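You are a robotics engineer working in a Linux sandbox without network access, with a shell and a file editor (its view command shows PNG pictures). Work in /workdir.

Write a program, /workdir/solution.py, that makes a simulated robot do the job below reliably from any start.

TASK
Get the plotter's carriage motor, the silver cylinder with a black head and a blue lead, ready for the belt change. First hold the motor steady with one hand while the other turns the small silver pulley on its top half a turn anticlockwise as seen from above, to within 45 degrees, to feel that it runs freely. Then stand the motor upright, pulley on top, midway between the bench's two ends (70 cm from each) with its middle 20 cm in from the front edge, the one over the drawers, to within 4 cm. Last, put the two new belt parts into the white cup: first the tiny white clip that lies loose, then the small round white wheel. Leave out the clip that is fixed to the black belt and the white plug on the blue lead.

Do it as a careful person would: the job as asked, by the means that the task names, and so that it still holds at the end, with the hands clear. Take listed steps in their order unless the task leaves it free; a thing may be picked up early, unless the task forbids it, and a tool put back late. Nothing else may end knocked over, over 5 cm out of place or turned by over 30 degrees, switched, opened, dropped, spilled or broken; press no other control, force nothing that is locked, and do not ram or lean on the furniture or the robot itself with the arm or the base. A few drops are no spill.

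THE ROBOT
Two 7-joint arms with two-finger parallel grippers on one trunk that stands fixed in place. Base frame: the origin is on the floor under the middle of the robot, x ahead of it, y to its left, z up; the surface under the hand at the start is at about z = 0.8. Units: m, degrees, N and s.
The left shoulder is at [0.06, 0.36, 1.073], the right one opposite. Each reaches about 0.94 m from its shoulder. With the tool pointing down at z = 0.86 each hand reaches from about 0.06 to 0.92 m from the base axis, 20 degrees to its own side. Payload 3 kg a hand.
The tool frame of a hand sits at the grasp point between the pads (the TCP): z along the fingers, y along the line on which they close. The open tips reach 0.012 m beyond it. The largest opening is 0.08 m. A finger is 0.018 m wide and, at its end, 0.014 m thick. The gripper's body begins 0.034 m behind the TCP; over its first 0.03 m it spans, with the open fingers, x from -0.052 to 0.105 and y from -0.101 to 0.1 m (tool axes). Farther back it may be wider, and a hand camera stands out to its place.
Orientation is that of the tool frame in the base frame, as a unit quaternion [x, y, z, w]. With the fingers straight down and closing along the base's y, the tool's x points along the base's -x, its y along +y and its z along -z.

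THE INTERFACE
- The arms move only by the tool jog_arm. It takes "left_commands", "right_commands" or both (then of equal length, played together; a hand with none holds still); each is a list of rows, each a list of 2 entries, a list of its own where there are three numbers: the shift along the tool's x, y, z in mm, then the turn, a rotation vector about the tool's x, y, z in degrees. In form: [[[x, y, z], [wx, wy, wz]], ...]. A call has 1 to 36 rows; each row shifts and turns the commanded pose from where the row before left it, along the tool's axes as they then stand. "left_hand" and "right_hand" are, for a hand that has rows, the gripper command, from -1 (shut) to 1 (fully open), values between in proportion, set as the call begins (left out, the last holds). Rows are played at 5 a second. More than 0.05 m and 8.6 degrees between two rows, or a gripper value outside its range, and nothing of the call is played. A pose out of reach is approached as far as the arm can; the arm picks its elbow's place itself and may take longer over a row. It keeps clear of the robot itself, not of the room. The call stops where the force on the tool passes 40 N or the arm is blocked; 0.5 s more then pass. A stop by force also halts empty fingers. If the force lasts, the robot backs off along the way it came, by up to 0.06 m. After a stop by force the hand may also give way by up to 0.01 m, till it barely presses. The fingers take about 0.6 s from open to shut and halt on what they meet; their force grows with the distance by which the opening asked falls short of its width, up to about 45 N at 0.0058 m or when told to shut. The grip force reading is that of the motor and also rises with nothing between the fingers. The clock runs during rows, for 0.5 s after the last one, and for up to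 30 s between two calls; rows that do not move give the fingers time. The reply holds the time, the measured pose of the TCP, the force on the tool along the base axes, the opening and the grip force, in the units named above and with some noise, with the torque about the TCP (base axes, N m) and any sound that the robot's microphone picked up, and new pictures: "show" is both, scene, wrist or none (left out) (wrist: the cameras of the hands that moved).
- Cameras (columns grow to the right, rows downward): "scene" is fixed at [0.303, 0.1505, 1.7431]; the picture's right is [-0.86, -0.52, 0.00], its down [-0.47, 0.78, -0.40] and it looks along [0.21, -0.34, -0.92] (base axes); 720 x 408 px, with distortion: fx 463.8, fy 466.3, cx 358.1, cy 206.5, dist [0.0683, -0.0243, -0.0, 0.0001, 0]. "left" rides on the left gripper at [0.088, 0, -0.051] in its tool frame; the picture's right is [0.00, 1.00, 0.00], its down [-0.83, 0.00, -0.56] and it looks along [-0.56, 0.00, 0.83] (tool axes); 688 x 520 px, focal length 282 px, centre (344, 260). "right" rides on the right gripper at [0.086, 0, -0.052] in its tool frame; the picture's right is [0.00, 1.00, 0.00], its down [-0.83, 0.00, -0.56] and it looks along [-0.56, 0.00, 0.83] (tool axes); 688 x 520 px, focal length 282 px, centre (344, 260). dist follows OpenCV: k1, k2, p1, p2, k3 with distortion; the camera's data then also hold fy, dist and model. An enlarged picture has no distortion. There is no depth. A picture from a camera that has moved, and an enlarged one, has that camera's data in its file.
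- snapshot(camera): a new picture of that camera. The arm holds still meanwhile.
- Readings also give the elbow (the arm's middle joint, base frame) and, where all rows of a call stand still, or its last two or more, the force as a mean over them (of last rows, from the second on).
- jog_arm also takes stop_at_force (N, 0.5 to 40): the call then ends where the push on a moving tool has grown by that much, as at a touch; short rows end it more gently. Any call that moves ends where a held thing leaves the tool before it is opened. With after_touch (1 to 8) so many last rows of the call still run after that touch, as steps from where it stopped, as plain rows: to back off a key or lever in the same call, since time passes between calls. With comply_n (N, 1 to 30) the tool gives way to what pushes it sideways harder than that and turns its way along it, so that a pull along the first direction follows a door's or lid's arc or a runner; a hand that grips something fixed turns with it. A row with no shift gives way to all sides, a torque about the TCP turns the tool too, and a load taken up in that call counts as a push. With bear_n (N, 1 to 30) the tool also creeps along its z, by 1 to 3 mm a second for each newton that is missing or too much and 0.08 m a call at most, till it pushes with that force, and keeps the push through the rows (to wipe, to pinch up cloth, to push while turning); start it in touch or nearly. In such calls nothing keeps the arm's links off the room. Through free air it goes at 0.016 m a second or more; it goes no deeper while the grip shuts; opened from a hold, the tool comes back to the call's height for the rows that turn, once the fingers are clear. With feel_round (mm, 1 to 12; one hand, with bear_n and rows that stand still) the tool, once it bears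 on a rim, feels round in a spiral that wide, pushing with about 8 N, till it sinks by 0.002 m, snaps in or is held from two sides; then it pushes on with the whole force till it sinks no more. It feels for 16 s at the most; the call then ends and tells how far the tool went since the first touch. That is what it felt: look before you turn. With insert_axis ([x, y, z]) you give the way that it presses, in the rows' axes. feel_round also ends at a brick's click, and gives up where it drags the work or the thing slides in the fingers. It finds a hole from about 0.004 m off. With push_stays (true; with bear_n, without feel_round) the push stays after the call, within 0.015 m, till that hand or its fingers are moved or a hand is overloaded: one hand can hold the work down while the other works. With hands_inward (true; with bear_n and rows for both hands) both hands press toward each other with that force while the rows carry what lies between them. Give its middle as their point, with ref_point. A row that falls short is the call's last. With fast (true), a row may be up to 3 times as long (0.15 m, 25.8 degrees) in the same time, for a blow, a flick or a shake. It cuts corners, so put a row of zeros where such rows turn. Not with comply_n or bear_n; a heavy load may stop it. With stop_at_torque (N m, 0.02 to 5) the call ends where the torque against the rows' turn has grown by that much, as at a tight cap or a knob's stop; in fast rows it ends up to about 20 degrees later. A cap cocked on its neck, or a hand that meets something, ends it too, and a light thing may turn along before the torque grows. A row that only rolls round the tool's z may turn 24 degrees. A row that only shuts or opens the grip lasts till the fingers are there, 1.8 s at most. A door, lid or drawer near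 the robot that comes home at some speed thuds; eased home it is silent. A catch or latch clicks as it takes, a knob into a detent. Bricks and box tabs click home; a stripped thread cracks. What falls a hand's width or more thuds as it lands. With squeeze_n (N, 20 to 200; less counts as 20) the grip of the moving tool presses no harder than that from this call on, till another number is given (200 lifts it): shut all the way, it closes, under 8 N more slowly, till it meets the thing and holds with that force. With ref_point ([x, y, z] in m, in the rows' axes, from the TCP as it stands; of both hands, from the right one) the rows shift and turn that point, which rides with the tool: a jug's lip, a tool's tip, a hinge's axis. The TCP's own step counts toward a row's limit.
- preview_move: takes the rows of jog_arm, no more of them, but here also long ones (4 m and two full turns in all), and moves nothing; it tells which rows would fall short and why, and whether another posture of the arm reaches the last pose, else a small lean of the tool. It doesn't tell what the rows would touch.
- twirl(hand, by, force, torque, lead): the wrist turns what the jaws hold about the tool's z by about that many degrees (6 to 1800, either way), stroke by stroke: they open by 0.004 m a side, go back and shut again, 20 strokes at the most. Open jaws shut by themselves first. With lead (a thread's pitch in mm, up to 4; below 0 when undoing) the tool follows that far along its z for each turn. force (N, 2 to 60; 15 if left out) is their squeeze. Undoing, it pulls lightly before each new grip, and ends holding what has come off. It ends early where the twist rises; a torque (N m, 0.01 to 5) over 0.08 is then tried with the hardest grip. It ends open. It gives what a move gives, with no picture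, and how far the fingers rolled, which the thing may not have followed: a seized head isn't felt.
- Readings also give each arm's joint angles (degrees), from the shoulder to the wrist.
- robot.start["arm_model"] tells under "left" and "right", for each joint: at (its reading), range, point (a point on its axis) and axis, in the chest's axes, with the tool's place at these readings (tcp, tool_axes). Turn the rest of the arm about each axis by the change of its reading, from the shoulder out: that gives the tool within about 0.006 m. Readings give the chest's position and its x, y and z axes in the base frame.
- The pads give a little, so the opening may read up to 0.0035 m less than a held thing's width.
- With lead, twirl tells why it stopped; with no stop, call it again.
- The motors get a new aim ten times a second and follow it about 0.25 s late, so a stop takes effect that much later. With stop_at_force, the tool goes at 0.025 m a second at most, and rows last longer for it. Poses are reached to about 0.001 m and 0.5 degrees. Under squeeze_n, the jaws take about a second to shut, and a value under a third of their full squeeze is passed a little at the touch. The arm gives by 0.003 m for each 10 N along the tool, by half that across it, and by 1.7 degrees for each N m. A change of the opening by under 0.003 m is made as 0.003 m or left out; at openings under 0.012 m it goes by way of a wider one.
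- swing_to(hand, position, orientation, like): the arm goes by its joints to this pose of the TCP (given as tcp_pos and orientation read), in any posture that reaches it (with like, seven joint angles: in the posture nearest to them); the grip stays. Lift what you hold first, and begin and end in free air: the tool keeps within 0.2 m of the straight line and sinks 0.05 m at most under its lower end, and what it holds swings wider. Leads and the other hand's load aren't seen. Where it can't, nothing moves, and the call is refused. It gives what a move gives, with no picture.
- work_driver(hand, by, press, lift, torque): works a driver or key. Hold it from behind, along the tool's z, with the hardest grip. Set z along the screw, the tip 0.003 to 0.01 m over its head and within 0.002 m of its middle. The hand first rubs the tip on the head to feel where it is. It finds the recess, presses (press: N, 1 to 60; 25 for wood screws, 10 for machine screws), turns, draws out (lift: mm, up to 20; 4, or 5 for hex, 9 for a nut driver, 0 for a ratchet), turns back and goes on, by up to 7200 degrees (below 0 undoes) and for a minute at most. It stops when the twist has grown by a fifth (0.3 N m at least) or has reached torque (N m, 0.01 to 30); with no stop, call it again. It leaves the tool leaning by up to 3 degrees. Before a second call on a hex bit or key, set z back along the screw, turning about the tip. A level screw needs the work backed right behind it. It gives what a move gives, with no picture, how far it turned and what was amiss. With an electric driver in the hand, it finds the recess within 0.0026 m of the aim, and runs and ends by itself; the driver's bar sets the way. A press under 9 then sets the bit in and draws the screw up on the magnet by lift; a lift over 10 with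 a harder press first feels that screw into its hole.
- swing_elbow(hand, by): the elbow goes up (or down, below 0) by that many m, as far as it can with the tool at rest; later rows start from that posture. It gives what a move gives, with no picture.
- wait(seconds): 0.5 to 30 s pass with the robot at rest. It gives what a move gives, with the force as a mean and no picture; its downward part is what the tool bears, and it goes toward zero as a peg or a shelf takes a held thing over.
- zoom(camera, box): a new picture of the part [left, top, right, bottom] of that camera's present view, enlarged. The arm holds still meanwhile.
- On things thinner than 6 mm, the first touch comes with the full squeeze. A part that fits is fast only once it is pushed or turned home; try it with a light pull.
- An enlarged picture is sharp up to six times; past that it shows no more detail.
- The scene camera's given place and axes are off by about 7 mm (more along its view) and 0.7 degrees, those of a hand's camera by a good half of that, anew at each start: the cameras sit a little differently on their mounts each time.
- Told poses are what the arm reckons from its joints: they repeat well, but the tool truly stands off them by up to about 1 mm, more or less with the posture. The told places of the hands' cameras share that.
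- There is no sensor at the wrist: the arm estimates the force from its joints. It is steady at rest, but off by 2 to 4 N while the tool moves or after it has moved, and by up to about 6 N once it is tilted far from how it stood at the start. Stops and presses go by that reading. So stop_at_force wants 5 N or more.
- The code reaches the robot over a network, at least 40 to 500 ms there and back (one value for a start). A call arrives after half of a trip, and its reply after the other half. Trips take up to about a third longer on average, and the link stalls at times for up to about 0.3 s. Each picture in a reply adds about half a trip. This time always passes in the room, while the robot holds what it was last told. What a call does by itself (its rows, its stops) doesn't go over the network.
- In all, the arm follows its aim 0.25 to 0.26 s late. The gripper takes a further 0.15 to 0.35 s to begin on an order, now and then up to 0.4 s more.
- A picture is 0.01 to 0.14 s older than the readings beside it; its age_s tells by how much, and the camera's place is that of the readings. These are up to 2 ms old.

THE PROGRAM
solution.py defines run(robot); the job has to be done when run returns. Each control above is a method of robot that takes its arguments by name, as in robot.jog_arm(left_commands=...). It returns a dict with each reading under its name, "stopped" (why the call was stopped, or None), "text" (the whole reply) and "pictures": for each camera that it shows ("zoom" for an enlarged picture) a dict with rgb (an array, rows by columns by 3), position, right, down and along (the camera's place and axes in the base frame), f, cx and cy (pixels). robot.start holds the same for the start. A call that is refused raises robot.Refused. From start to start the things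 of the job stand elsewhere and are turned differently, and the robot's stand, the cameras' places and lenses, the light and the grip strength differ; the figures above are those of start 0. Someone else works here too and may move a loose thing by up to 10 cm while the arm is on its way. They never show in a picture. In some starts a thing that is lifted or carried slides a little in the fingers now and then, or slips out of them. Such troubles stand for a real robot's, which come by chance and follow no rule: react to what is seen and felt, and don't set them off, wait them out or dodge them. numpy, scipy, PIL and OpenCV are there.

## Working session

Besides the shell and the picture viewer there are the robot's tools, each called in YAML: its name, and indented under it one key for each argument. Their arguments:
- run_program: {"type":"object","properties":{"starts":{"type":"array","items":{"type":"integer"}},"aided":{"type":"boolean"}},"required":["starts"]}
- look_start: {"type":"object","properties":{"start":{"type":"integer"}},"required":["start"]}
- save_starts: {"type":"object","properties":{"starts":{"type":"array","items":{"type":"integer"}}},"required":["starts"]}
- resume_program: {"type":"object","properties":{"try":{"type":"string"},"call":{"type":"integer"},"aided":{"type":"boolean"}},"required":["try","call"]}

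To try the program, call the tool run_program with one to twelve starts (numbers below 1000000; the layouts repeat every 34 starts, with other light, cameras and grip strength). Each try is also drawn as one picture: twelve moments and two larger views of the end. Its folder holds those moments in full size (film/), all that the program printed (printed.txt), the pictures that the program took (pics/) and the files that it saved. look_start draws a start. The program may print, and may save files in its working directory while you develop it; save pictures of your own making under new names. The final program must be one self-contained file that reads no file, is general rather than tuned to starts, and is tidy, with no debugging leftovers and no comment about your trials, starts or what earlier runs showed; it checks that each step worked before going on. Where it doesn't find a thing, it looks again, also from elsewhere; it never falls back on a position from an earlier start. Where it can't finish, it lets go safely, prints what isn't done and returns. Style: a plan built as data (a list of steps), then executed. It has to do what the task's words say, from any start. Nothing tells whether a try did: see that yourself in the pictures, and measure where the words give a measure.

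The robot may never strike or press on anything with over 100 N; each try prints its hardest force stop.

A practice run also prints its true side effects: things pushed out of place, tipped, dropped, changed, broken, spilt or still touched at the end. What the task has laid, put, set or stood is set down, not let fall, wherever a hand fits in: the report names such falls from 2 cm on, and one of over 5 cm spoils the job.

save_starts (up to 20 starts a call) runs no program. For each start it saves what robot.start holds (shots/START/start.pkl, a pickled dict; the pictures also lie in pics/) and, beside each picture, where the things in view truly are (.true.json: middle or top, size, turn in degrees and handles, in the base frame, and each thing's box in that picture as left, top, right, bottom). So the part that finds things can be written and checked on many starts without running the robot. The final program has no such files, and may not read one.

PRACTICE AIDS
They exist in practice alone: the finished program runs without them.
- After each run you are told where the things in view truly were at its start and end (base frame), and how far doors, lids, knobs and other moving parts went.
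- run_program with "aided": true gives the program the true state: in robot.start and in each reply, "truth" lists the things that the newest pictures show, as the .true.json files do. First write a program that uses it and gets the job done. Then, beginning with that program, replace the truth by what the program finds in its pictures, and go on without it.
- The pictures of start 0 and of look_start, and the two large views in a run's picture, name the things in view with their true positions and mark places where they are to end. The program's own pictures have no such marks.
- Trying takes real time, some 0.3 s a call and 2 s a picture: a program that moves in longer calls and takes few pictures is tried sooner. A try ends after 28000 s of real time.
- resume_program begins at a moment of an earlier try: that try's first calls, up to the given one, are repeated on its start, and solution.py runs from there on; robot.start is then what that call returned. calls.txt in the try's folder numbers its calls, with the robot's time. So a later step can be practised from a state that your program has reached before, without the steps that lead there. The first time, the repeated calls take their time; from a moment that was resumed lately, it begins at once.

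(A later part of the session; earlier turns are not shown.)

run_program:
  starts: [1009,1043,1077,1081,1059,1078,1151,1063,1018,1019,1020,1021]
  aided: true

```text
start 1009: the program ran to its end; ended at 536 s after 313 calls; force stops 0; side effects: none; picture: runs/017_start1009/film.png
truly, at the start (base frame, m): carriage motor middle [0.647, -0.016, 0.859], turned -90.0 degrees; motor pulley middle [0.633, -0.006, 0.92], turned to -0.0 degrees (shut 0.0, open 360.0); service bench top [0.67, 0.02, 0.8], turned -90.0 degrees; spare belt clip middle [0.763, -0.106, 0.81], turned -28.0 degrees; rinsing cup middle [0.564, -0.265, 0.828], turned 139.0 degrees; spare idler pulley middle [0.551, 0.118, 0.807], turned -2.0 degrees; left mount screw middle [0.627, 0.016, 0.908], turned -90.0 degrees; star screwdriver middle [0.484, -0.4, 0.813], turned -90.0 degrees; rear mount screw middle [0.664, 0.008, 0.908], turned -90.0 degrees; right mount screw middle [0.64, -0.024, 0.908], turned -90.0 degrees; tension spring middle [0.686, -0.03, 0.912], turned -90.0 degrees; sponge middle [0.685, 0.3, 0.816]; motor lead middle [0.61, 0.097, 0.803]; motor lead plug middle [0.492, 0.119, 0.806], turned 90.0 degrees; foam swab middle [0.547, -0.483, 0.806], turned -90.0 degrees; felt oiler middle [0.628, -0.455, 0.807], turned -87.0 degrees
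truly, at the end (base frame, m): carriage motor middle [0.545, 0.017, 0.859], turned -91.0 degrees; motor pulley middle [0.531, 0.028, 0.92], turned to 172.6 degrees (shut 0.0, open 360.0); service bench top [0.67, 0.02, 0.8], turned -90.0 degrees; spare belt clip middle [0.565, -0.255, 0.814], turned -31.0 degrees; rinsing cup middle [0.56, -0.266, 0.828], turned 136.0 degrees; spare idler pulley middle [0.557, -0.28, 0.811], turned -89.0 degrees; cover screw middle [0.52, -0.603, 0.807], turned -135.0 degrees; steel parts dish middle [0.53, -0.6, 0.813], turned -90.0 degrees; cover screw middle [0.54, -0.619, 0.807], turned 100.0 degrees; foam swab middle [0.547, -0.483, 0.806], turned -90.0 degrees; star screwdriver middle [0.484, -0.4, 0.813], turned -90.0 degrees; felt oiler middle [0.628, -0.455, 0.807], turned -87.0 degrees
truly, parts that move: motor pulley turns from 0 (shut) to 360 (open) degrees: -0 at the start, -0.4 to 172.6 on the way, 172.6 at the end; volts dial turns from 0 (shut) to 240 (open) degrees: 0 at the start, 0 to 0 on the way, 0 at the end; tester power switch turns from -12 (shut) to 12 (open) degrees: -12 at the start, -12 to -12 on the way, -12 at the end; middle bench drawer slides from 0 (shut) to 330 (open) mm: 0 at the start, 0 to 0 on the way, 0 at the end; right bench drawer slides from 0 (shut) to 330 (open) mm: 0 at the start, 0 to 0 on the way, 0 at the end
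put the wheel into the cup: the motor's lead came up with the wheel
put the wheel into the cup: the motor's lead came up with the wheel
put the wheel into the cup: the motor's lead came up with the wheel
put the wheel into the cup: the motor's lead came up with the wheel
put the wheel into the cup: the motor's lead came up with the wheel
The job is done.
clock 536 calls 314 real 1052

start 1043: the program ran to its end; ended at 1505 s after 1244 calls; force stops 0; side effects: none; picture: runs/017_start1043/film.png
truly, at the start (base frame, m): carriage motor middle [0.648, -0.016, 0.859], turned -90.0 degrees; motor pulley middle [0.633, -0.006, 0.92], turned to -0.0 degrees (shut 0.0, open 360.0); service bench top [0.67, 0.02, 0.8], turned -90.0 degrees; spare belt clip middle [0.763, -0.106, 0.81], turned -28.0 degrees; rinsing cup middle [0.564, -0.265, 0.828], turned 139.0 degrees; spare idler pulley middle [0.551, 0.118, 0.807], turned -2.0 degrees; left mount screw middle [0.627, 0.016, 0.908], turned -90.0 degrees; motor lead plug middle [0.492, 0.119, 0.806], turned 90.0 degrees; rear mount screw middle [0.664, 0.008, 0.908], turned -90.0 degrees; right mount screw middle [0.64, -0.024, 0.908], turned -90.0 degrees; motor lead middle [0.61, 0.097, 0.803]; tension spring middle [0.686, -0.029, 0.912], turned -90.0 degrees; sponge middle [0.685, 0.3, 0.816]; star screwdriver middle [0.484, -0.4, 0.813], turned -90.0 degrees; volts dial middle [0.844, 0.305, 0.861], turned to 0.0 degrees (shut 0.0, open 240.0); middle bench drawer middle [0.51, 0.02, 0.691], slid to 0.0 (shut 0.0, open 0.33)
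truly, at the end (base frame, m): carriage motor middle [0.553, 0.01, 0.859], turned -79.0 degrees; motor pulley middle [0.537, 0.017, 0.92], turned to 178.6 degrees (shut 0.0, open 360.0); service bench top [0.67, 0.02, 0.8], turned -90.0 degrees; spare belt clip middle [0.573, -0.248, 0.814], turned -27.0 degrees; rinsing cup middle [0.564, -0.265, 0.828], turned 139.0 degrees; spare idler pulley middle [0.549, 0.12, 0.807], turned -5.0 degrees; cover screw middle [0.539, -0.578, 0.807], turned -130.0 degrees; steel parts dish middle [0.53, -0.6, 0.813], turned -90.0 degrees; foam swab middle [0.548, -0.483, 0.806], turned -90.0 degrees; cover screw middle [0.54, -0.619, 0.807], turned 100.0 degrees; cover screw middle [0.52, -0.603, 0.807], turned -135.0 degrees; felt oiler middle [0.628, -0.455, 0.807], turned -87.0 degrees; star screwdriver middle [0.484, -0.4, 0.813], turned -90.0 degrees; new drive belt middle [0.811, -0.494, 0.804]; new belt clip middle [0.82, -0.616, 0.81], turned -90.0 degrees
truly, parts that move: motor pulley turns from 0 (shut) to 360 (open) degrees: -0 at the start, -0 to 178.6 on the way, 178.6 at the end; volts dial turns from 0 (shut) to 240 (open) degrees: 0 at the start, 0 to 0 on the way, 0 at the end; middle bench drawer slides from 0 (shut) to 330 (open) mm: 0 at the start, 0 to 0 on the way, 0 at the end; tester power switch turns from -12 (shut) to 12 (open) degrees: -12 at the start, -12 to -12 on the way, -12 at the end; right bench drawer slides from 0 (shut) to 330 (open) mm: 0 at the start, 0 to 0 on the way, 0 at the end
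put the wheel into the cup: the wheel was not found
put the wheel into the cup: the wheel was not found
put the wheel into the cup: the wheel was not found
put the wheel into the cup: the wheel was not found
put the wheel into the cup: the wheel was not found
put the wheel into the cup: the wheel was not found
put the wheel into the cup: the wheel was not found
put the wheel into the cup: the wheel was not found
Not done: put the wheel into the cup; see that the motor still stands at its place; get the hands clear
clock 1505 calls 1245 real 2579

start 1077: the program ran to its end; ended at 717 s after 431 calls; force stops 0; side effects: none; picture: runs/017_start1077/film.png
truly, at the start (base frame, m): carriage motor middle [0.648, -0.016, 0.859], turned -90.0 degrees; motor pulley middle [0.633, -0.006, 0.92], turned to -0.0 degrees (shut 0.0, open 360.0); service bench top [0.67, 0.02, 0.8], turned -90.0 degrees; spare belt clip middle [0.763, -0.106, 0.81], turned -28.0 degrees; rinsing cup middle [0.564, -0.265, 0.828], turned 139.0 degrees; spare idler pulley middle [0.551, 0.118, 0.807], turned -2.0 degrees; left mount screw middle [0.627, 0.016, 0.908], turned -90.0 degrees; rear mount screw middle [0.664, 0.008, 0.908], turned -90.0 degrees; sponge middle [0.685, 0.3, 0.816]; right mount screw middle [0.64, -0.024, 0.908], turned -90.0 degrees; tension spring middle [0.686, -0.029, 0.912], turned -90.0 degrees; motor lead middle [0.61, 0.097, 0.803]; volts dial middle [0.844, 0.305, 0.861], turned to 0.0 degrees (shut 0.0, open 240.0); motor lead plug middle [0.492, 0.119, 0.806], turned 90.0 degrees; star screwdriver middle [0.484, -0.4, 0.813], turned -90.0 degrees; tester power switch middle [0.839, 0.361, 0.855], turned to -12.0 degrees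 (shut -12.0, open 12.0)
truly, at the end (base frame, m): carriage motor middle [0.548, 0.016, 0.859], turned -90.0 degrees; motor pulley middle [0.533, 0.026, 0.92], turned to 176.4 degrees (shut 0.0, open 360.0); service bench top [0.67, 0.02, 0.8], turned -90.0 degrees; spare belt clip middle [0.571, -0.255, 0.814], turned -27.0 degrees; rinsing cup middle [0.565, -0.266, 0.828], turned 139.0 degrees; spare idler pulley middle [0.559, -0.277, 0.811], turned -106.0 degrees; cover screw middle [0.52, -0.603, 0.807], turned -135.0 degrees; steel parts dish middle [0.53, -0.6, 0.813], turned -90.0 degrees; cover screw middle [0.539, -0.578, 0.807], turned -130.0 degrees; cover screw middle [0.54, -0.619, 0.807], turned 100.0 degrees; foam swab middle [0.548, -0.483, 0.806], turned -90.0 degrees; star screwdriver middle [0.484, -0.4, 0.813], turned -90.0 degrees
truly, parts that move: motor pulley turns from 0 (shut) to 360 (open) degrees: -0 at the start, -0.4 to 176.4 on the way, 176.4 at the end; volts dial turns from 0 (shut) to 240 (open) degrees: 0 at the start, 0 to 0 on the way, 0 at the end; tester power switch turns from -12 (shut) to 12 (open) degrees: -12 at the start, -12 to -12 on the way, -12 at the end; middle bench drawer slides from 0 (shut) to 330 (open) mm: 0 at the start, 0 to 0 on the way, 0 at the end; right bench drawer slides from 0 (shut) to 330 (open) mm: 0 at the start, 0 to 0 on the way, 0 at the end
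put the wheel into the cup: the wheel was not found
put the wheel into the cup: the motor's lead came up with the wheel
put the wheel into the cup: the motor's lead came up with the wheel
The job is done.
clock 717 calls 432 real 1257

start 1081: the program ran to its end; ended at 312 s after 182 calls; force stops 0; side effects: none; picture: runs/017_start1081/film.png
truly, at the start (base frame, m): carriage motor middle [0.648, -0.066, 0.859], turned -90.0 degrees; motor pulley middle [0.633, -0.056, 0.92], turned to -0.0 degrees (shut 0.0, open 360.0); service bench top [0.67, -0.03, 0.8], turned -90.0 degrees; spare belt clip middle [0.614, -0.409, 0.81], turned -17.0 degrees; rinsing cup middle [0.541, -0.301, 0.828], turned 114.0 degrees; spare idler pulley middle [0.551, 0.076, 0.807], turned -15.0 degrees; left mount screw middle [0.627, -0.034, 0.908], turned -90.0 degrees; rear mount screw middle [0.664, -0.042, 0.908], turned -90.0 degrees; right mount screw middle [0.64, -0.074, 0.908], turned -90.0 degrees; tension spring middle [0.686, -0.079, 0.912], turned -90.0 degrees; motor lead middle [0.61, 0.047, 0.803]; sponge middle [0.685, 0.25, 0.816]; motor lead plug middle [0.491, 0.068, 0.806], turned 88.0 degrees; volts dial middle [0.844, 0.255, 0.861], turned to 0.0 degrees (shut 0.0, open 240.0); star screwdriver middle [0.484, -0.45, 0.813], turned -90.0 degrees; tester power switch middle [0.839, 0.311, 0.855], turned to -12.0 degrees (shut -12.0, open 12.0)
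truly, at the end (base frame, m): carriage motor middle [0.552, -0.033, 0.859], turned -91.0 degrees; motor pulley middle [0.537, -0.022, 0.92], turned to 186.2 degrees (shut 0.0, open 360.0); service bench top [0.67, -0.03, 0.8], turned -90.0 degrees; spare belt clip middle [0.537, -0.316, 0.814], turned -13.0 degrees; rinsing cup middle [0.539, -0.3, 0.828], turned 115.0 degrees; spare idler pulley middle [0.541, -0.289, 0.811], turned -72.0 degrees; star screwdriver middle [0.484, -0.45, 0.813], turned -90.0 degrees; cover screw middle [0.52, -0.653, 0.807], turned -135.0 degrees; foam swab middle [0.548, -0.533, 0.806], turned -90.0 degrees; steel parts dish middle [0.53, -0.65, 0.813], turned -90.0 degrees; cover screw middle [0.539, -0.628, 0.807], turned -130.0 degrees; cover screw middle [0.54, -0.669, 0.807], turned 100.0 degrees; felt oiler middle [0.628, -0.505, 0.807], turned -87.0 degrees
truly, parts that move: motor pulley turns from 0 (shut) to 360 (open) degrees: -0 at the start, -2.2 to 186.3 on the way, 186.2 at the end; volts dial turns from 0 (shut) to 240 (open) degrees: 0 at the start, 0 to 0 on the way, 0 at the end; tester power switch turns from -12 (shut) to 12 (open) degrees: -12 at the start, -12 to -12 on the way, -12 at the end; middle bench drawer slides from 0 (shut) to 330 (open) mm: 0 at the start, 0 to 0 on the way, 0 at the end
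The job is done.
clock 312 calls 183 real 637

start 1059: the program ran to its end; ended at 329 s after 189 calls; force stops 0; side effects: none; picture: runs/017_start1059/film.png
truly, at the start (base frame, m): carriage motor middle [0.648, -0.066, 0.859], turned -90.0 degrees; motor pulley middle [0.633, -0.056, 0.92], turned to -0.0 degrees (shut 0.0, open 360.0); service bench top [0.67, -0.03, 0.8], turned -90.0 degrees; spare belt clip middle [0.718, -0.074, 0.81], turned 9.0 degrees; rinsing cup middle [0.66, -0.26, 0.828], turned 88.0 degrees; spare idler pulley middle [0.555, 0.056, 0.807], turned 30.0 degrees; left mount screw middle [0.627, -0.034, 0.908], turned -90.0 degrees; rear mount screw middle [0.664, -0.042, 0.908], turned -90.0 degrees; motor lead plug middle [0.492, 0.069, 0.806], turned 90.0 degrees; right mount screw middle [0.64, -0.074, 0.908], turned -90.0 degrees; motor lead middle [0.612, 0.05, 0.803]; sponge middle [0.685, 0.25, 0.816]; tension spring middle [0.686, -0.079, 0.912], turned -90.0 degrees; star screwdriver middle [0.484, -0.45, 0.813], turned -90.0 degrees; felt oiler middle [0.628, -0.505, 0.807], turned -87.0 degrees; volts dial middle [0.844, 0.255, 0.861], turned to 0.0 degrees (shut 0.0, open 240.0)
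truly, at the end (base frame, m): carriage motor middle [0.549, -0.038, 0.859], turned -90.0 degrees; motor pulley middle [0.534, -0.028, 0.92], turned to 179.0 degrees (shut 0.0, open 360.0); service bench top [0.67, -0.03, 0.8], turned -90.0 degrees; spare belt clip middle [0.66, -0.277, 0.814], turned -9.0 degrees; rinsing cup middle [0.662, -0.262, 0.828], turned 88.0 degrees; spare idler pulley middle [0.668, -0.254, 0.811], turned 54.0 degrees; star screwdriver middle [0.484, -0.45, 0.813], turned -90.0 degrees; cover screw middle [0.52, -0.653, 0.807], turned -135.0 degrees; foam swab middle [0.548, -0.533, 0.806], turned -90.0 degrees; steel parts dish middle [0.53, -0.65, 0.813], turned -90.0 degrees; cover screw middle [0.539, -0.628, 0.807], turned -130.0 degrees; cover screw middle [0.54, -0.669, 0.807], turned 100.0 degrees; felt oiler middle [0.628, -0.505, 0.807], turned -87.0 degrees
truly, parts that move: motor pulley turns from 0 (shut) to 360 (open) degrees: -0 at the start, -0.5 to 179 on the way, 179 at the end; volts dial turns from 0 (shut) to 240 (open) degrees: 0 at the start, 0 to 0 on the way, 0 at the end; tester power switch turns from -12 (shut) to 12 (open) degrees: -12 at the start, -12 to -12 on the way, -12 at the end; middle bench drawer slides from 0 (shut) to 330 (open) mm: 0 at the start, 0 to 0 on the way, 0 at the end
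put the wheel into the cup: stopped in row 30 (right hand): the held thing left the tool; the commanded pose is now the measured one
The job is done.
clock 329 calls 190 real 648

start 1078: the program ran to its end; ended at 259 s after 165 calls; force stops 0; side effects: none; picture: runs/017_start1078/film.png
truly, at the start (base frame, m): carriage motor middle [0.647, -0.066, 0.859], turned -90.0 degrees; motor pulley middle [0.633, -0.056, 0.92], turned to -0.0 degrees (shut 0.0, open 360.0); service bench top [0.67, -0.03, 0.8], turned -90.0 degrees; spare belt clip middle [0.548, -0.111, 0.81], turned -136.0 degrees; rinsing cup middle [0.729, -0.213, 0.828], turned 92.0 degrees; spare idler pulley middle [0.556, 0.065, 0.807], turned -65.0 degrees; left mount screw middle [0.627, -0.034, 0.908], turned -90.0 degrees; motor lead plug middle [0.492, 0.069, 0.806], turned 90.0 degrees; rear mount screw middle [0.664, -0.042, 0.908], turned -90.0 degrees; motor lead middle [0.612, 0.054, 0.803]; sponge middle [0.685, 0.25, 0.816]; tension spring middle [0.686, -0.08, 0.912], turned -90.0 degrees; star screwdriver middle [0.484, -0.45, 0.813], turned -90.0 degrees; volts dial middle [0.844, 0.255, 0.861], turned to 0.0 degrees (shut 0.0, open 240.0); tester power switch middle [0.839, 0.311, 0.855], turned to -12.0 degrees (shut -12.0, open 12.0); motor tester middle [0.865, 0.25, 0.829], turned -90.0 degrees
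truly, at the end (base frame, m): carriage motor middle [0.548, -0.035, 0.859], turned -90.0 degrees; motor pulley middle [0.534, -0.025, 0.92], turned to 178.9 degrees (shut 0.0, open 360.0); service bench top [0.67, -0.03, 0.8], turned -90.0 degrees; spare belt clip middle [0.727, -0.21, 0.814], turned -150.0 degrees; rinsing cup middle [0.729, -0.213, 0.828], turned 92.0 degrees; spare idler pulley middle [0.726, -0.23, 0.814], turned 45.0 degrees; star screwdriver middle [0.484, -0.45, 0.813], turned -90.0 degrees; cover screw middle [0.52, -0.653, 0.807], turned -135.0 degrees; foam swab middle [0.547, -0.533, 0.806], turned -90.0 degrees; steel parts dish middle [0.53, -0.65, 0.813], turned -90.0 degrees; cover screw middle [0.539, -0.628, 0.807], turned -130.0 degrees; cover screw middle [0.54, -0.669, 0.807], turned 100.0 degrees; felt oiler middle [0.628, -0.505, 0.807], turned -87.0 degrees
truly, parts that move: motor pulley turns from 0 (shut) to 360 (open) degrees: -0 at the start, -0.1 to 178.9 on the way, 178.9 at the end; volts dial turns from 0 (shut) to 240 (open) degrees: 0 at the start, 0 to 0 on the way, 0 at the end; tester power switch turns from -12 (shut) to 12 (open) degrees: -12 at the start, -12 to -12 on the way, -12 at the end; middle bench drawer slides from 0 (shut) to 330 (open) mm: 0 at the start, 0 to 0 on the way, 0 at the end; right bench drawer slides from 0 (shut) to 330 (open) mm: 0 at the start, 0 to 0 on the way, 0 at the end; left bench drawer slides from 0 (shut) to 330 (open) mm: 0 at the start, 0 to 0 on the way, 0 at the end
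The job is done.
clock 259 calls 166 real 568

start 1151: the program ran to its end; ended at 277 s after 173 calls; force stops 0; side effects: none; picture: runs/017_start1151/film.png
truly, at the start (base frame, m): carriage motor middle [0.597, -0.066, 0.859], turned -90.0 degrees; motor pulley middle [0.583, -0.056, 0.92], turned to -0.0 degrees (shut 0.0, open 360.0); service bench top [0.62, -0.03, 0.8], turned -90.0 degrees; spare belt clip middle [0.571, -0.287, 0.81], turned -63.0 degrees; rinsing cup middle [0.611, -0.194, 0.828], turned 128.0 degrees; spare idler pulley middle [0.49, 0.068, 0.807], turned -88.0 degrees; rear mount screw middle [0.614, -0.042, 0.908], turned -90.0 degrees; left mount screw middle [0.577, -0.034, 0.908], turned -90.0 degrees; tension spring middle [0.636, -0.08, 0.912], turned -90.0 degrees; right mount screw middle [0.59, -0.074, 0.908], turned -90.0 degrees; volts dial middle [0.794, 0.255, 0.861], turned to 0.0 degrees (shut 0.0, open 240.0); sponge middle [0.635, 0.25, 0.816]; motor lead middle [0.559, 0.049, 0.808]; lid middle [0.935, 0.08, 0.943], turned -90.0 degrees; star screwdriver middle [0.434, -0.45, 0.813], turned -90.0 degrees; tester power switch middle [0.789, 0.311, 0.855], turned to -12.0 degrees (shut -12.0, open 12.0)
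truly, at the end (base frame, m): carriage motor middle [0.501, -0.031, 0.859], turned -90.0 degrees; motor pulley middle [0.486, -0.021, 0.92], turned to 179.5 degrees (shut 0.0, open 360.0); service bench top [0.62, -0.03, 0.8], turned -90.0 degrees; spare belt clip middle [0.616, -0.189, 0.814], turned -50.0 degrees; rinsing cup middle [0.611, -0.194, 0.828], turned 128.0 degrees; spare idler pulley middle [0.611, -0.192, 0.832], turned -78.0 degrees; star screwdriver middle [0.434, -0.45, 0.813], turned -90.0 degrees; foam swab middle [0.497, -0.533, 0.806], turned -90.0 degrees; cover screw middle [0.47, -0.653, 0.807], turned -135.0 degrees; cover screw middle [0.489, -0.628, 0.807], turned -130.0 degrees; steel parts dish middle [0.48, -0.65, 0.813], turned -90.0 degrees; cover screw middle [0.49, -0.669, 0.807], turned 100.0 degrees; felt oiler middle [0.578, -0.505, 0.807], turned -87.0 degrees
truly, parts that move: motor pulley turns from 0 (shut) to 360 (open) degrees: -0 at the start, -0.2 to 179.5 on the way, 179.5 at the end; volts dial turns from 0 (shut) to 240 (open) degrees: 0 at the start, 0 to 0 on the way, 0 at the end; tester power switch turns from -12 (shut) to 12 (open) degrees: -12 at the start, -12 to -12 on the way, -12 at the end; middle bench drawer slides from 0 (shut) to 330 (open) mm: 0 at the start, 0 to 0 on the way, 0 at the end; right bench drawer slides from 0 (shut) to 330 (open) mm: 0 at the start, 0 to 0 on the way, 0 at the end; left bench drawer slides from 0 (shut) to 330 (open) mm: 0 at the start, 0 to 0 on the way, 0 at the end
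The job is done.
clock 277 calls 174 real 577

start 1063: the program ran to its end; ended at 285 s after 188 calls; force stops 0; side effects: none; picture: runs/017_start1063/film.png
truly, at the start (base frame, m): carriage motor middle [0.598, -0.066, 0.859], turned -90.0 degrees; motor pulley middle [0.583, -0.056, 0.92], turned to -0.0 degrees (shut 0.0, open 360.0); service bench top [0.62, -0.03, 0.8], turned -90.0 degrees; spare belt clip middle [0.46, -0.359, 0.81], turned 20.0 degrees; rinsing cup middle [0.567, -0.244, 0.828], turned -176.0 degrees; spare idler pulley middle [0.486, 0.052, 0.807], turned 167.0 degrees; left mount screw middle [0.577, -0.034, 0.908], turned -90.0 degrees; rear mount screw middle [0.614, -0.042, 0.908], turned -90.0 degrees; right mount screw middle [0.59, -0.074, 0.908], turned -90.0 degrees; star screwdriver middle [0.434, -0.45, 0.813], turned -90.0 degrees; felt oiler middle [0.578, -0.505, 0.807], turned -87.0 degrees; tension spring middle [0.636, -0.079, 0.912], turned -90.0 degrees; foam swab middle [0.498, -0.533, 0.806], turned -90.0 degrees; motor lead middle [0.561, 0.048, 0.803]; motor lead plug middle [0.442, 0.069, 0.806], turned 90.0 degrees; sponge middle [0.635, 0.25, 0.816]
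truly, at the end (base frame, m): carriage motor middle [0.503, -0.044, 0.859], turned -90.0 degrees; motor pulley middle [0.489, -0.034, 0.92], turned to 178.4 degrees (shut 0.0, open 360.0); service bench top [0.62, -0.03, 0.8], turned -90.0 degrees; spare belt clip middle [0.561, -0.235, 0.814], turned 30.0 degrees; rinsing cup middle [0.567, -0.244, 0.828], turned -176.0 degrees; spare idler pulley middle [0.568, -0.254, 0.811], turned 159.0 degrees; star screwdriver middle [0.434, -0.45, 0.813], turned -90.0 degrees; foam swab middle [0.498, -0.533, 0.806], turned -90.0 degrees; cover screw middle [0.47, -0.653, 0.807], turned -135.0 degrees; cover screw middle [0.489, -0.628, 0.807], turned -130.0 degrees; steel parts dish middle [0.48, -0.65, 0.813], turned -90.0 degrees; cover screw middle [0.49, -0.669, 0.807], turned 100.0 degrees; felt oiler middle [0.578, -0.505, 0.807], turned -87.0 degrees
truly, parts that move: motor pulley turns from 0 (shut) to 360 (open) degrees: -0 at the start, -0.4 to 178.4 on the way, 178.4 at the end; volts dial turns from 0 (shut) to 240 (open) degrees: 0 at the start, 0 to 0 on the way, 0 at the end; tester power switch turns from -12 (shut) to 12 (open) degrees: -12 at the start, -12 to -12 on the way, -12 at the end; middle bench drawer slides from 0 (shut) to 330 (open) mm: 0 at the start, 0 to 0 on the way, 0 at the end; right bench drawer slides from 0 (shut) to 330 (open) mm: 0 at the start, 0 to 0 on the way, 0 at the end; left bench drawer slides from 0 (shut) to 330 (open) mm: 0 at the start, 0 to 0 on the way, 0 at the end
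put the clip into the cup: stopped in row 4 (right hand): the held thing left the tool; the commanded pose is now the measured one
The job is done.
clock 284 calls 189 real 588

start 1018: the program ran to its end; ended at 304 s after 170 calls; force stops 0; side effects: none; picture: runs/017_start1018/film.png
truly, at the start (base frame, m): carriage motor middle [0.698, -0.116, 0.859], turned -90.0 degrees; motor pulley middle [0.683, -0.106, 0.92], turned to -0.0 degrees (shut 0.0, open 360.0); service bench top [0.72, -0.08, 0.8], turned -90.0 degrees; spare belt clip middle [0.539, -0.284, 0.81], turned 165.0 degrees; rinsing cup middle [0.542, -0.399, 0.828], turned 82.0 degrees; spare idler pulley middle [0.618, 0.214, 0.807], turned 174.0 degrees; left mount screw middle [0.677, -0.084, 0.908], turned -90.0 degrees; rear mount screw middle [0.714, -0.092, 0.908], turned -90.0 degrees; sponge middle [0.735, 0.2, 0.816]; star screwdriver middle [0.534, -0.5, 0.813], turned -90.0 degrees; motor lead middle [0.661, -0.002, 0.803]; tension spring middle [0.736, -0.129, 0.912], turned -90.0 degrees; motor lead plug middle [0.542, 0.019, 0.806], turned 90.0 degrees; volts dial middle [0.894, 0.205, 0.861], turned to 0.0 degrees (shut 0.0, open 240.0); tester power switch middle [0.889, 0.261, 0.855], turned to -12.0 degrees (shut -12.0, open 12.0); foam swab middle [0.598, -0.583, 0.806], turned -90.0 degrees
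truly, at the end (base frame, m): carriage motor middle [0.599, -0.093, 0.859], turned -90.0 degrees; motor pulley middle [0.585, -0.083, 0.92], turned to 177.8 degrees (shut 0.0, open 360.0); service bench top [0.72, -0.08, 0.8], turned -90.0 degrees; spare belt clip middle [0.544, -0.387, 0.814], turned 169.0 degrees; rinsing cup middle [0.543, -0.399, 0.828], turned 82.0 degrees; spare idler pulley middle [0.546, -0.417, 0.814], turned -105.0 degrees; star screwdriver middle [0.534, -0.5, 0.813], turned -90.0 degrees; foam swab middle [0.598, -0.583, 0.806], turned -90.0 degrees; cover screw middle [0.57, -0.703, 0.807], turned -135.0 degrees; cover screw middle [0.589, -0.678, 0.807], turned -130.0 degrees; steel parts dish middle [0.58, -0.7, 0.813], turned -90.0 degrees
truly, parts that move: motor pulley turns from 0 (shut) to 360 (open) degrees: -0 at the start, -0.3 to 177.9 on the way, 177.8 at the end; volts dial turns from 0 (shut) to 240 (open) degrees: 0 at the start, 0 to 0 on the way, 0 at the end; tester power switch turns from -12 (shut) to 12 (open) degrees: -12 at the start, -12 to -12 on the way, -12 at the end; left bench drawer slides from 0 (shut) to 330 (open) mm: 0 at the start, 0 to 0 on the way, 0 at the end; middle bench drawer slides from 0 (shut) to 330 (open) mm: 0 at the start, 0 to 0 on the way, 0 at the end; right bench drawer slides from 0 (shut) to 330 (open) mm: 0 at the start, 0 to 0 on the way, 0 at the end
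The job is done.
clock 304 calls 171 real 596

start 1019: the program ran to its end; ended at 328 s after 194 calls; force stops 0; side effects: none; picture: runs/017_start1019/film.png
truly, at the start (base frame, m): carriage motor middle [0.697, -0.066, 0.859], turned -90.0 degrees; motor pulley middle [0.683, -0.056, 0.92], turned to -0.0 degrees (shut 0.0, open 360.0); service bench top [0.72, -0.03, 0.8], turned -90.0 degrees; spare belt clip middle [0.818, -0.203, 0.81], turned -102.0 degrees; rinsing cup middle [0.68, -0.3, 0.828], turned -157.0 degrees; spare idler pulley middle [0.605, 0.28, 0.807], turned -25.0 degrees; star screwdriver middle [0.534, -0.45, 0.813], turned -90.0 degrees; sponge middle [0.735, 0.25, 0.816]; motor lead plug middle [0.542, 0.069, 0.806], turned 90.0 degrees; left mount screw middle [0.677, -0.034, 0.908], turned -90.0 degrees; felt oiler middle [0.678, -0.505, 0.807], turned -87.0 degrees; foam swab middle [0.597, -0.533, 0.806], turned -90.0 degrees; motor lead middle [0.661, 0.048, 0.803]; rear mount screw middle [0.714, -0.042, 0.908], turned -90.0 degrees; right mount screw middle [0.69, -0.074, 0.908], turned -90.0 degrees; tension spring middle [0.736, -0.08, 0.912], turned -90.0 degrees
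truly, at the end (base frame, m): carriage motor middle [0.602, -0.037, 0.859], turned -90.0 degrees; motor pulley middle [0.588, -0.027, 0.92], turned to 179.7 degrees (shut 0.0, open 360.0); service bench top [0.72, -0.03, 0.8], turned -90.0 degrees; spare belt clip middle [0.694, -0.304, 0.814], turned -109.0 degrees; rinsing cup middle [0.682, -0.299, 0.828], turned -157.0 degrees; spare idler pulley middle [0.674, -0.282, 0.811], turned -97.0 degrees; star screwdriver middle [0.534, -0.45, 0.813], turned -90.0 degrees; cover screw middle [0.57, -0.653, 0.807], turned -135.0 degrees; foam swab middle [0.597, -0.533, 0.806], turned -90.0 degrees; steel parts dish middle [0.58, -0.65, 0.813], turned -90.0 degrees; cover screw middle [0.589, -0.628, 0.807], turned -130.0 degrees; cover screw middle [0.59, -0.669, 0.807], turned 100.0 degrees
truly, parts that move: motor pulley turns from 0 (shut) to 360 (open) degrees: -0 at the start, -0 to 179.7 on the way, 179.7 at the end; volts dial turns from 0 (shut) to 240 (open) degrees: 0 at the start, 0 to 0 on the way, 0 at the end; tester power switch turns from -12 (shut) to 12 (open) degrees: -12 at the start, -12 to -12 on the way, -12 at the end; middle bench drawer slides from 0 (shut) to 330 (open) mm: 0 at the start, 0 to 0 on the way, 0 at the end
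The job is done.
clock 328 calls 195 real 646

start 1020: the program ran to its end; ended at 329 s after 184 calls; force stops 0; side effects: none; picture: runs/017_start1020/film.png
truly, at the start (base frame, m): carriage motor middle [0.605, -0.085, 0.859], turned -109.0 degrees; motor pulley middle [0.595, -0.071, 0.92], turned to -0.0 degrees (shut 0.0, open 360.0); service bench top [0.62, -0.03, 0.8], turned -90.0 degrees; spare belt clip middle [0.553, -0.366, 0.81], turned -165.0 degrees; rinsing cup middle [0.458, -0.325, 0.828], turned 50.0 degrees; spare idler pulley middle [0.513, 0.162, 0.807], turned -149.0 degrees; left mount screw middle [0.596, -0.048, 0.908], turned -109.0 degrees; rear mount screw middle [0.628, -0.067, 0.908], turned -109.0 degrees; star screwdriver middle [0.434, -0.45, 0.813], turned -90.0 degrees; volts dial middle [0.794, 0.255, 0.861], turned to 0.0 degrees (shut 0.0, open 240.0); sponge middle [0.635, 0.25, 0.816]; right mount screw middle [0.595, -0.09, 0.908], turned -109.0 degrees; tension spring middle [0.637, -0.11, 0.912], turned -109.0 degrees; motor lead middle [0.607, 0.035, 0.803]; tester power switch middle [0.789, 0.311, 0.855], turned to -12.0 degrees (shut -12.0, open 12.0); motor lead plug middle [0.501, 0.093, 0.806], turned 71.0 degrees
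truly, at the end (base frame, m): carriage motor middle [0.498, -0.047, 0.859], turned -109.0 degrees; motor pulley middle [0.488, -0.033, 0.92], turned to 180.4 degrees (shut 0.0, open 360.0); service bench top [0.62, -0.03, 0.8], turned -90.0 degrees; spare belt clip middle [0.445, -0.337, 0.814], turned -140.0 degrees; rinsing cup middle [0.458, -0.325, 0.828], turned 50.0 degrees; spare idler pulley middle [0.457, -0.326, 0.815], turned -152.0 degrees; star screwdriver middle [0.434, -0.45, 0.813], turned -90.0 degrees; foam swab middle [0.497, -0.533, 0.806], turned -90.0 degrees; cover screw middle [0.47, -0.653, 0.807], turned -135.0 degrees; cover screw middle [0.489, -0.628, 0.807], turned -130.0 degrees; steel parts dish middle [0.48, -0.65, 0.813], turned -90.0 degrees; cover screw middle [0.49, -0.669, 0.807], turned 100.0 degrees; felt oiler middle [0.578, -0.505, 0.807], turned -87.0 degrees
truly, parts that move: motor pulley turns from 0 (shut) to 360 (open) degrees: -0 at the start, -0 to 180.4 on the way, 180.4 at the end; volts dial turns from 0 (shut) to 240 (open) degrees: 0 at the start, 0 to 0 on the way, 0 at the end; tester power switch turns from -12 (shut) to 12 (open) degrees: -12 at the start, -12 to -12 on the way, -12 at the end; middle bench drawer slides from 0 (shut) to 330 (open) mm: 0 at the start, 0 to 0 on the way, 0 at the end
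The job is done.
clock 329 calls 185 real 618

start 1021: the program ran to its end; ended at 302 s after 169 calls; force stops 0; side effects: none; picture: runs/017_start1021/film.png
truly, at the start (base frame, m): carriage motor middle [0.648, -0.066, 0.859], turned -90.0 degrees; motor pulley middle [0.633, -0.056, 0.92], turned to -0.0 degrees (shut 0.0, open 360.0); service bench top [0.67, -0.03, 0.8], turned -90.0 degrees; spare belt clip middle [0.575, -0.162, 0.81], turned -97.0 degrees; rinsing cup middle [0.725, -0.2, 0.828], turned -80.0 degrees; spare idler pulley middle [0.537, 0.197, 0.807], turned -104.0 degrees; sponge middle [0.685, 0.25, 0.816]; right mount screw middle [0.64, -0.074, 0.908], turned -90.0 degrees; tension spring middle [0.686, -0.079, 0.912], turned -90.0 degrees; volts dial middle [0.844, 0.255, 0.861], turned to 0.0 degrees (shut 0.0, open 240.0); left mount screw middle [0.627, -0.034, 0.908], turned -90.0 degrees; tester power switch middle [0.839, 0.311, 0.855], turned to -12.0 degrees (shut -12.0, open 12.0); rear mount screw middle [0.664, -0.042, 0.908], turned -90.0 degrees; star screwdriver middle [0.484, -0.45, 0.813], turned -90.0 degrees; motor tester middle [0.865, 0.25, 0.829], turned -90.0 degrees; motor lead middle [0.611, 0.048, 0.803]
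truly, at the end (base frame, m): carriage motor middle [0.55, -0.034, 0.859], turned -90.0 degrees; motor pulley middle [0.535, -0.024, 0.92], turned to 176.8 degrees (shut 0.0, open 360.0); service bench top [0.67, -0.03, 0.8], turned -90.0 degrees; spare belt clip middle [0.726, -0.184, 0.808], turned 68.0 degrees; rinsing cup middle [0.725, -0.2, 0.828], turned -80.0 degrees; spare idler pulley middle [0.738, -0.2, 0.817], turned -145.0 degrees; star screwdriver middle [0.484, -0.45, 0.813], turned -90.0 degrees; cover screw middle [0.52, -0.653, 0.807], turned -135.0 degrees; foam swab middle [0.548, -0.533, 0.806], turned -90.0 degrees; steel parts dish middle [0.53, -0.65, 0.813], turned -90.0 degrees; cover screw middle [0.539, -0.628, 0.807], turned -130.0 degrees; cover screw middle [0.54, -0.669, 0.807], turned 100.0 degrees; felt oiler middle [0.628, -0.505, 0.807], turned -87.0 degrees
truly, parts that move: motor pulley turns from 0 (shut) to 360 (open) degrees: -0 at the start, -0.3 to 176.9 on the way, 176.8 at the end; volts dial turns from 0 (shut) to 240 (open) degrees: 0 at the start, 0 to 0 on the way, 0 at the end; tester power switch turns from -12 (shut) to 12 (open) degrees: -12 at the start, -12 to -12 on the way, -12 at the end; middle bench drawer slides from 0 (shut) to 330 (open) mm: 0 at the start, 0 to 0 on the way, 0 at the end; right bench drawer slides from 0 (shut) to 330 (open) mm: 0 at the start, 0 to 0 on the way, 0 at the end
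The job is done.
clock 302 calls 170 real 607
```

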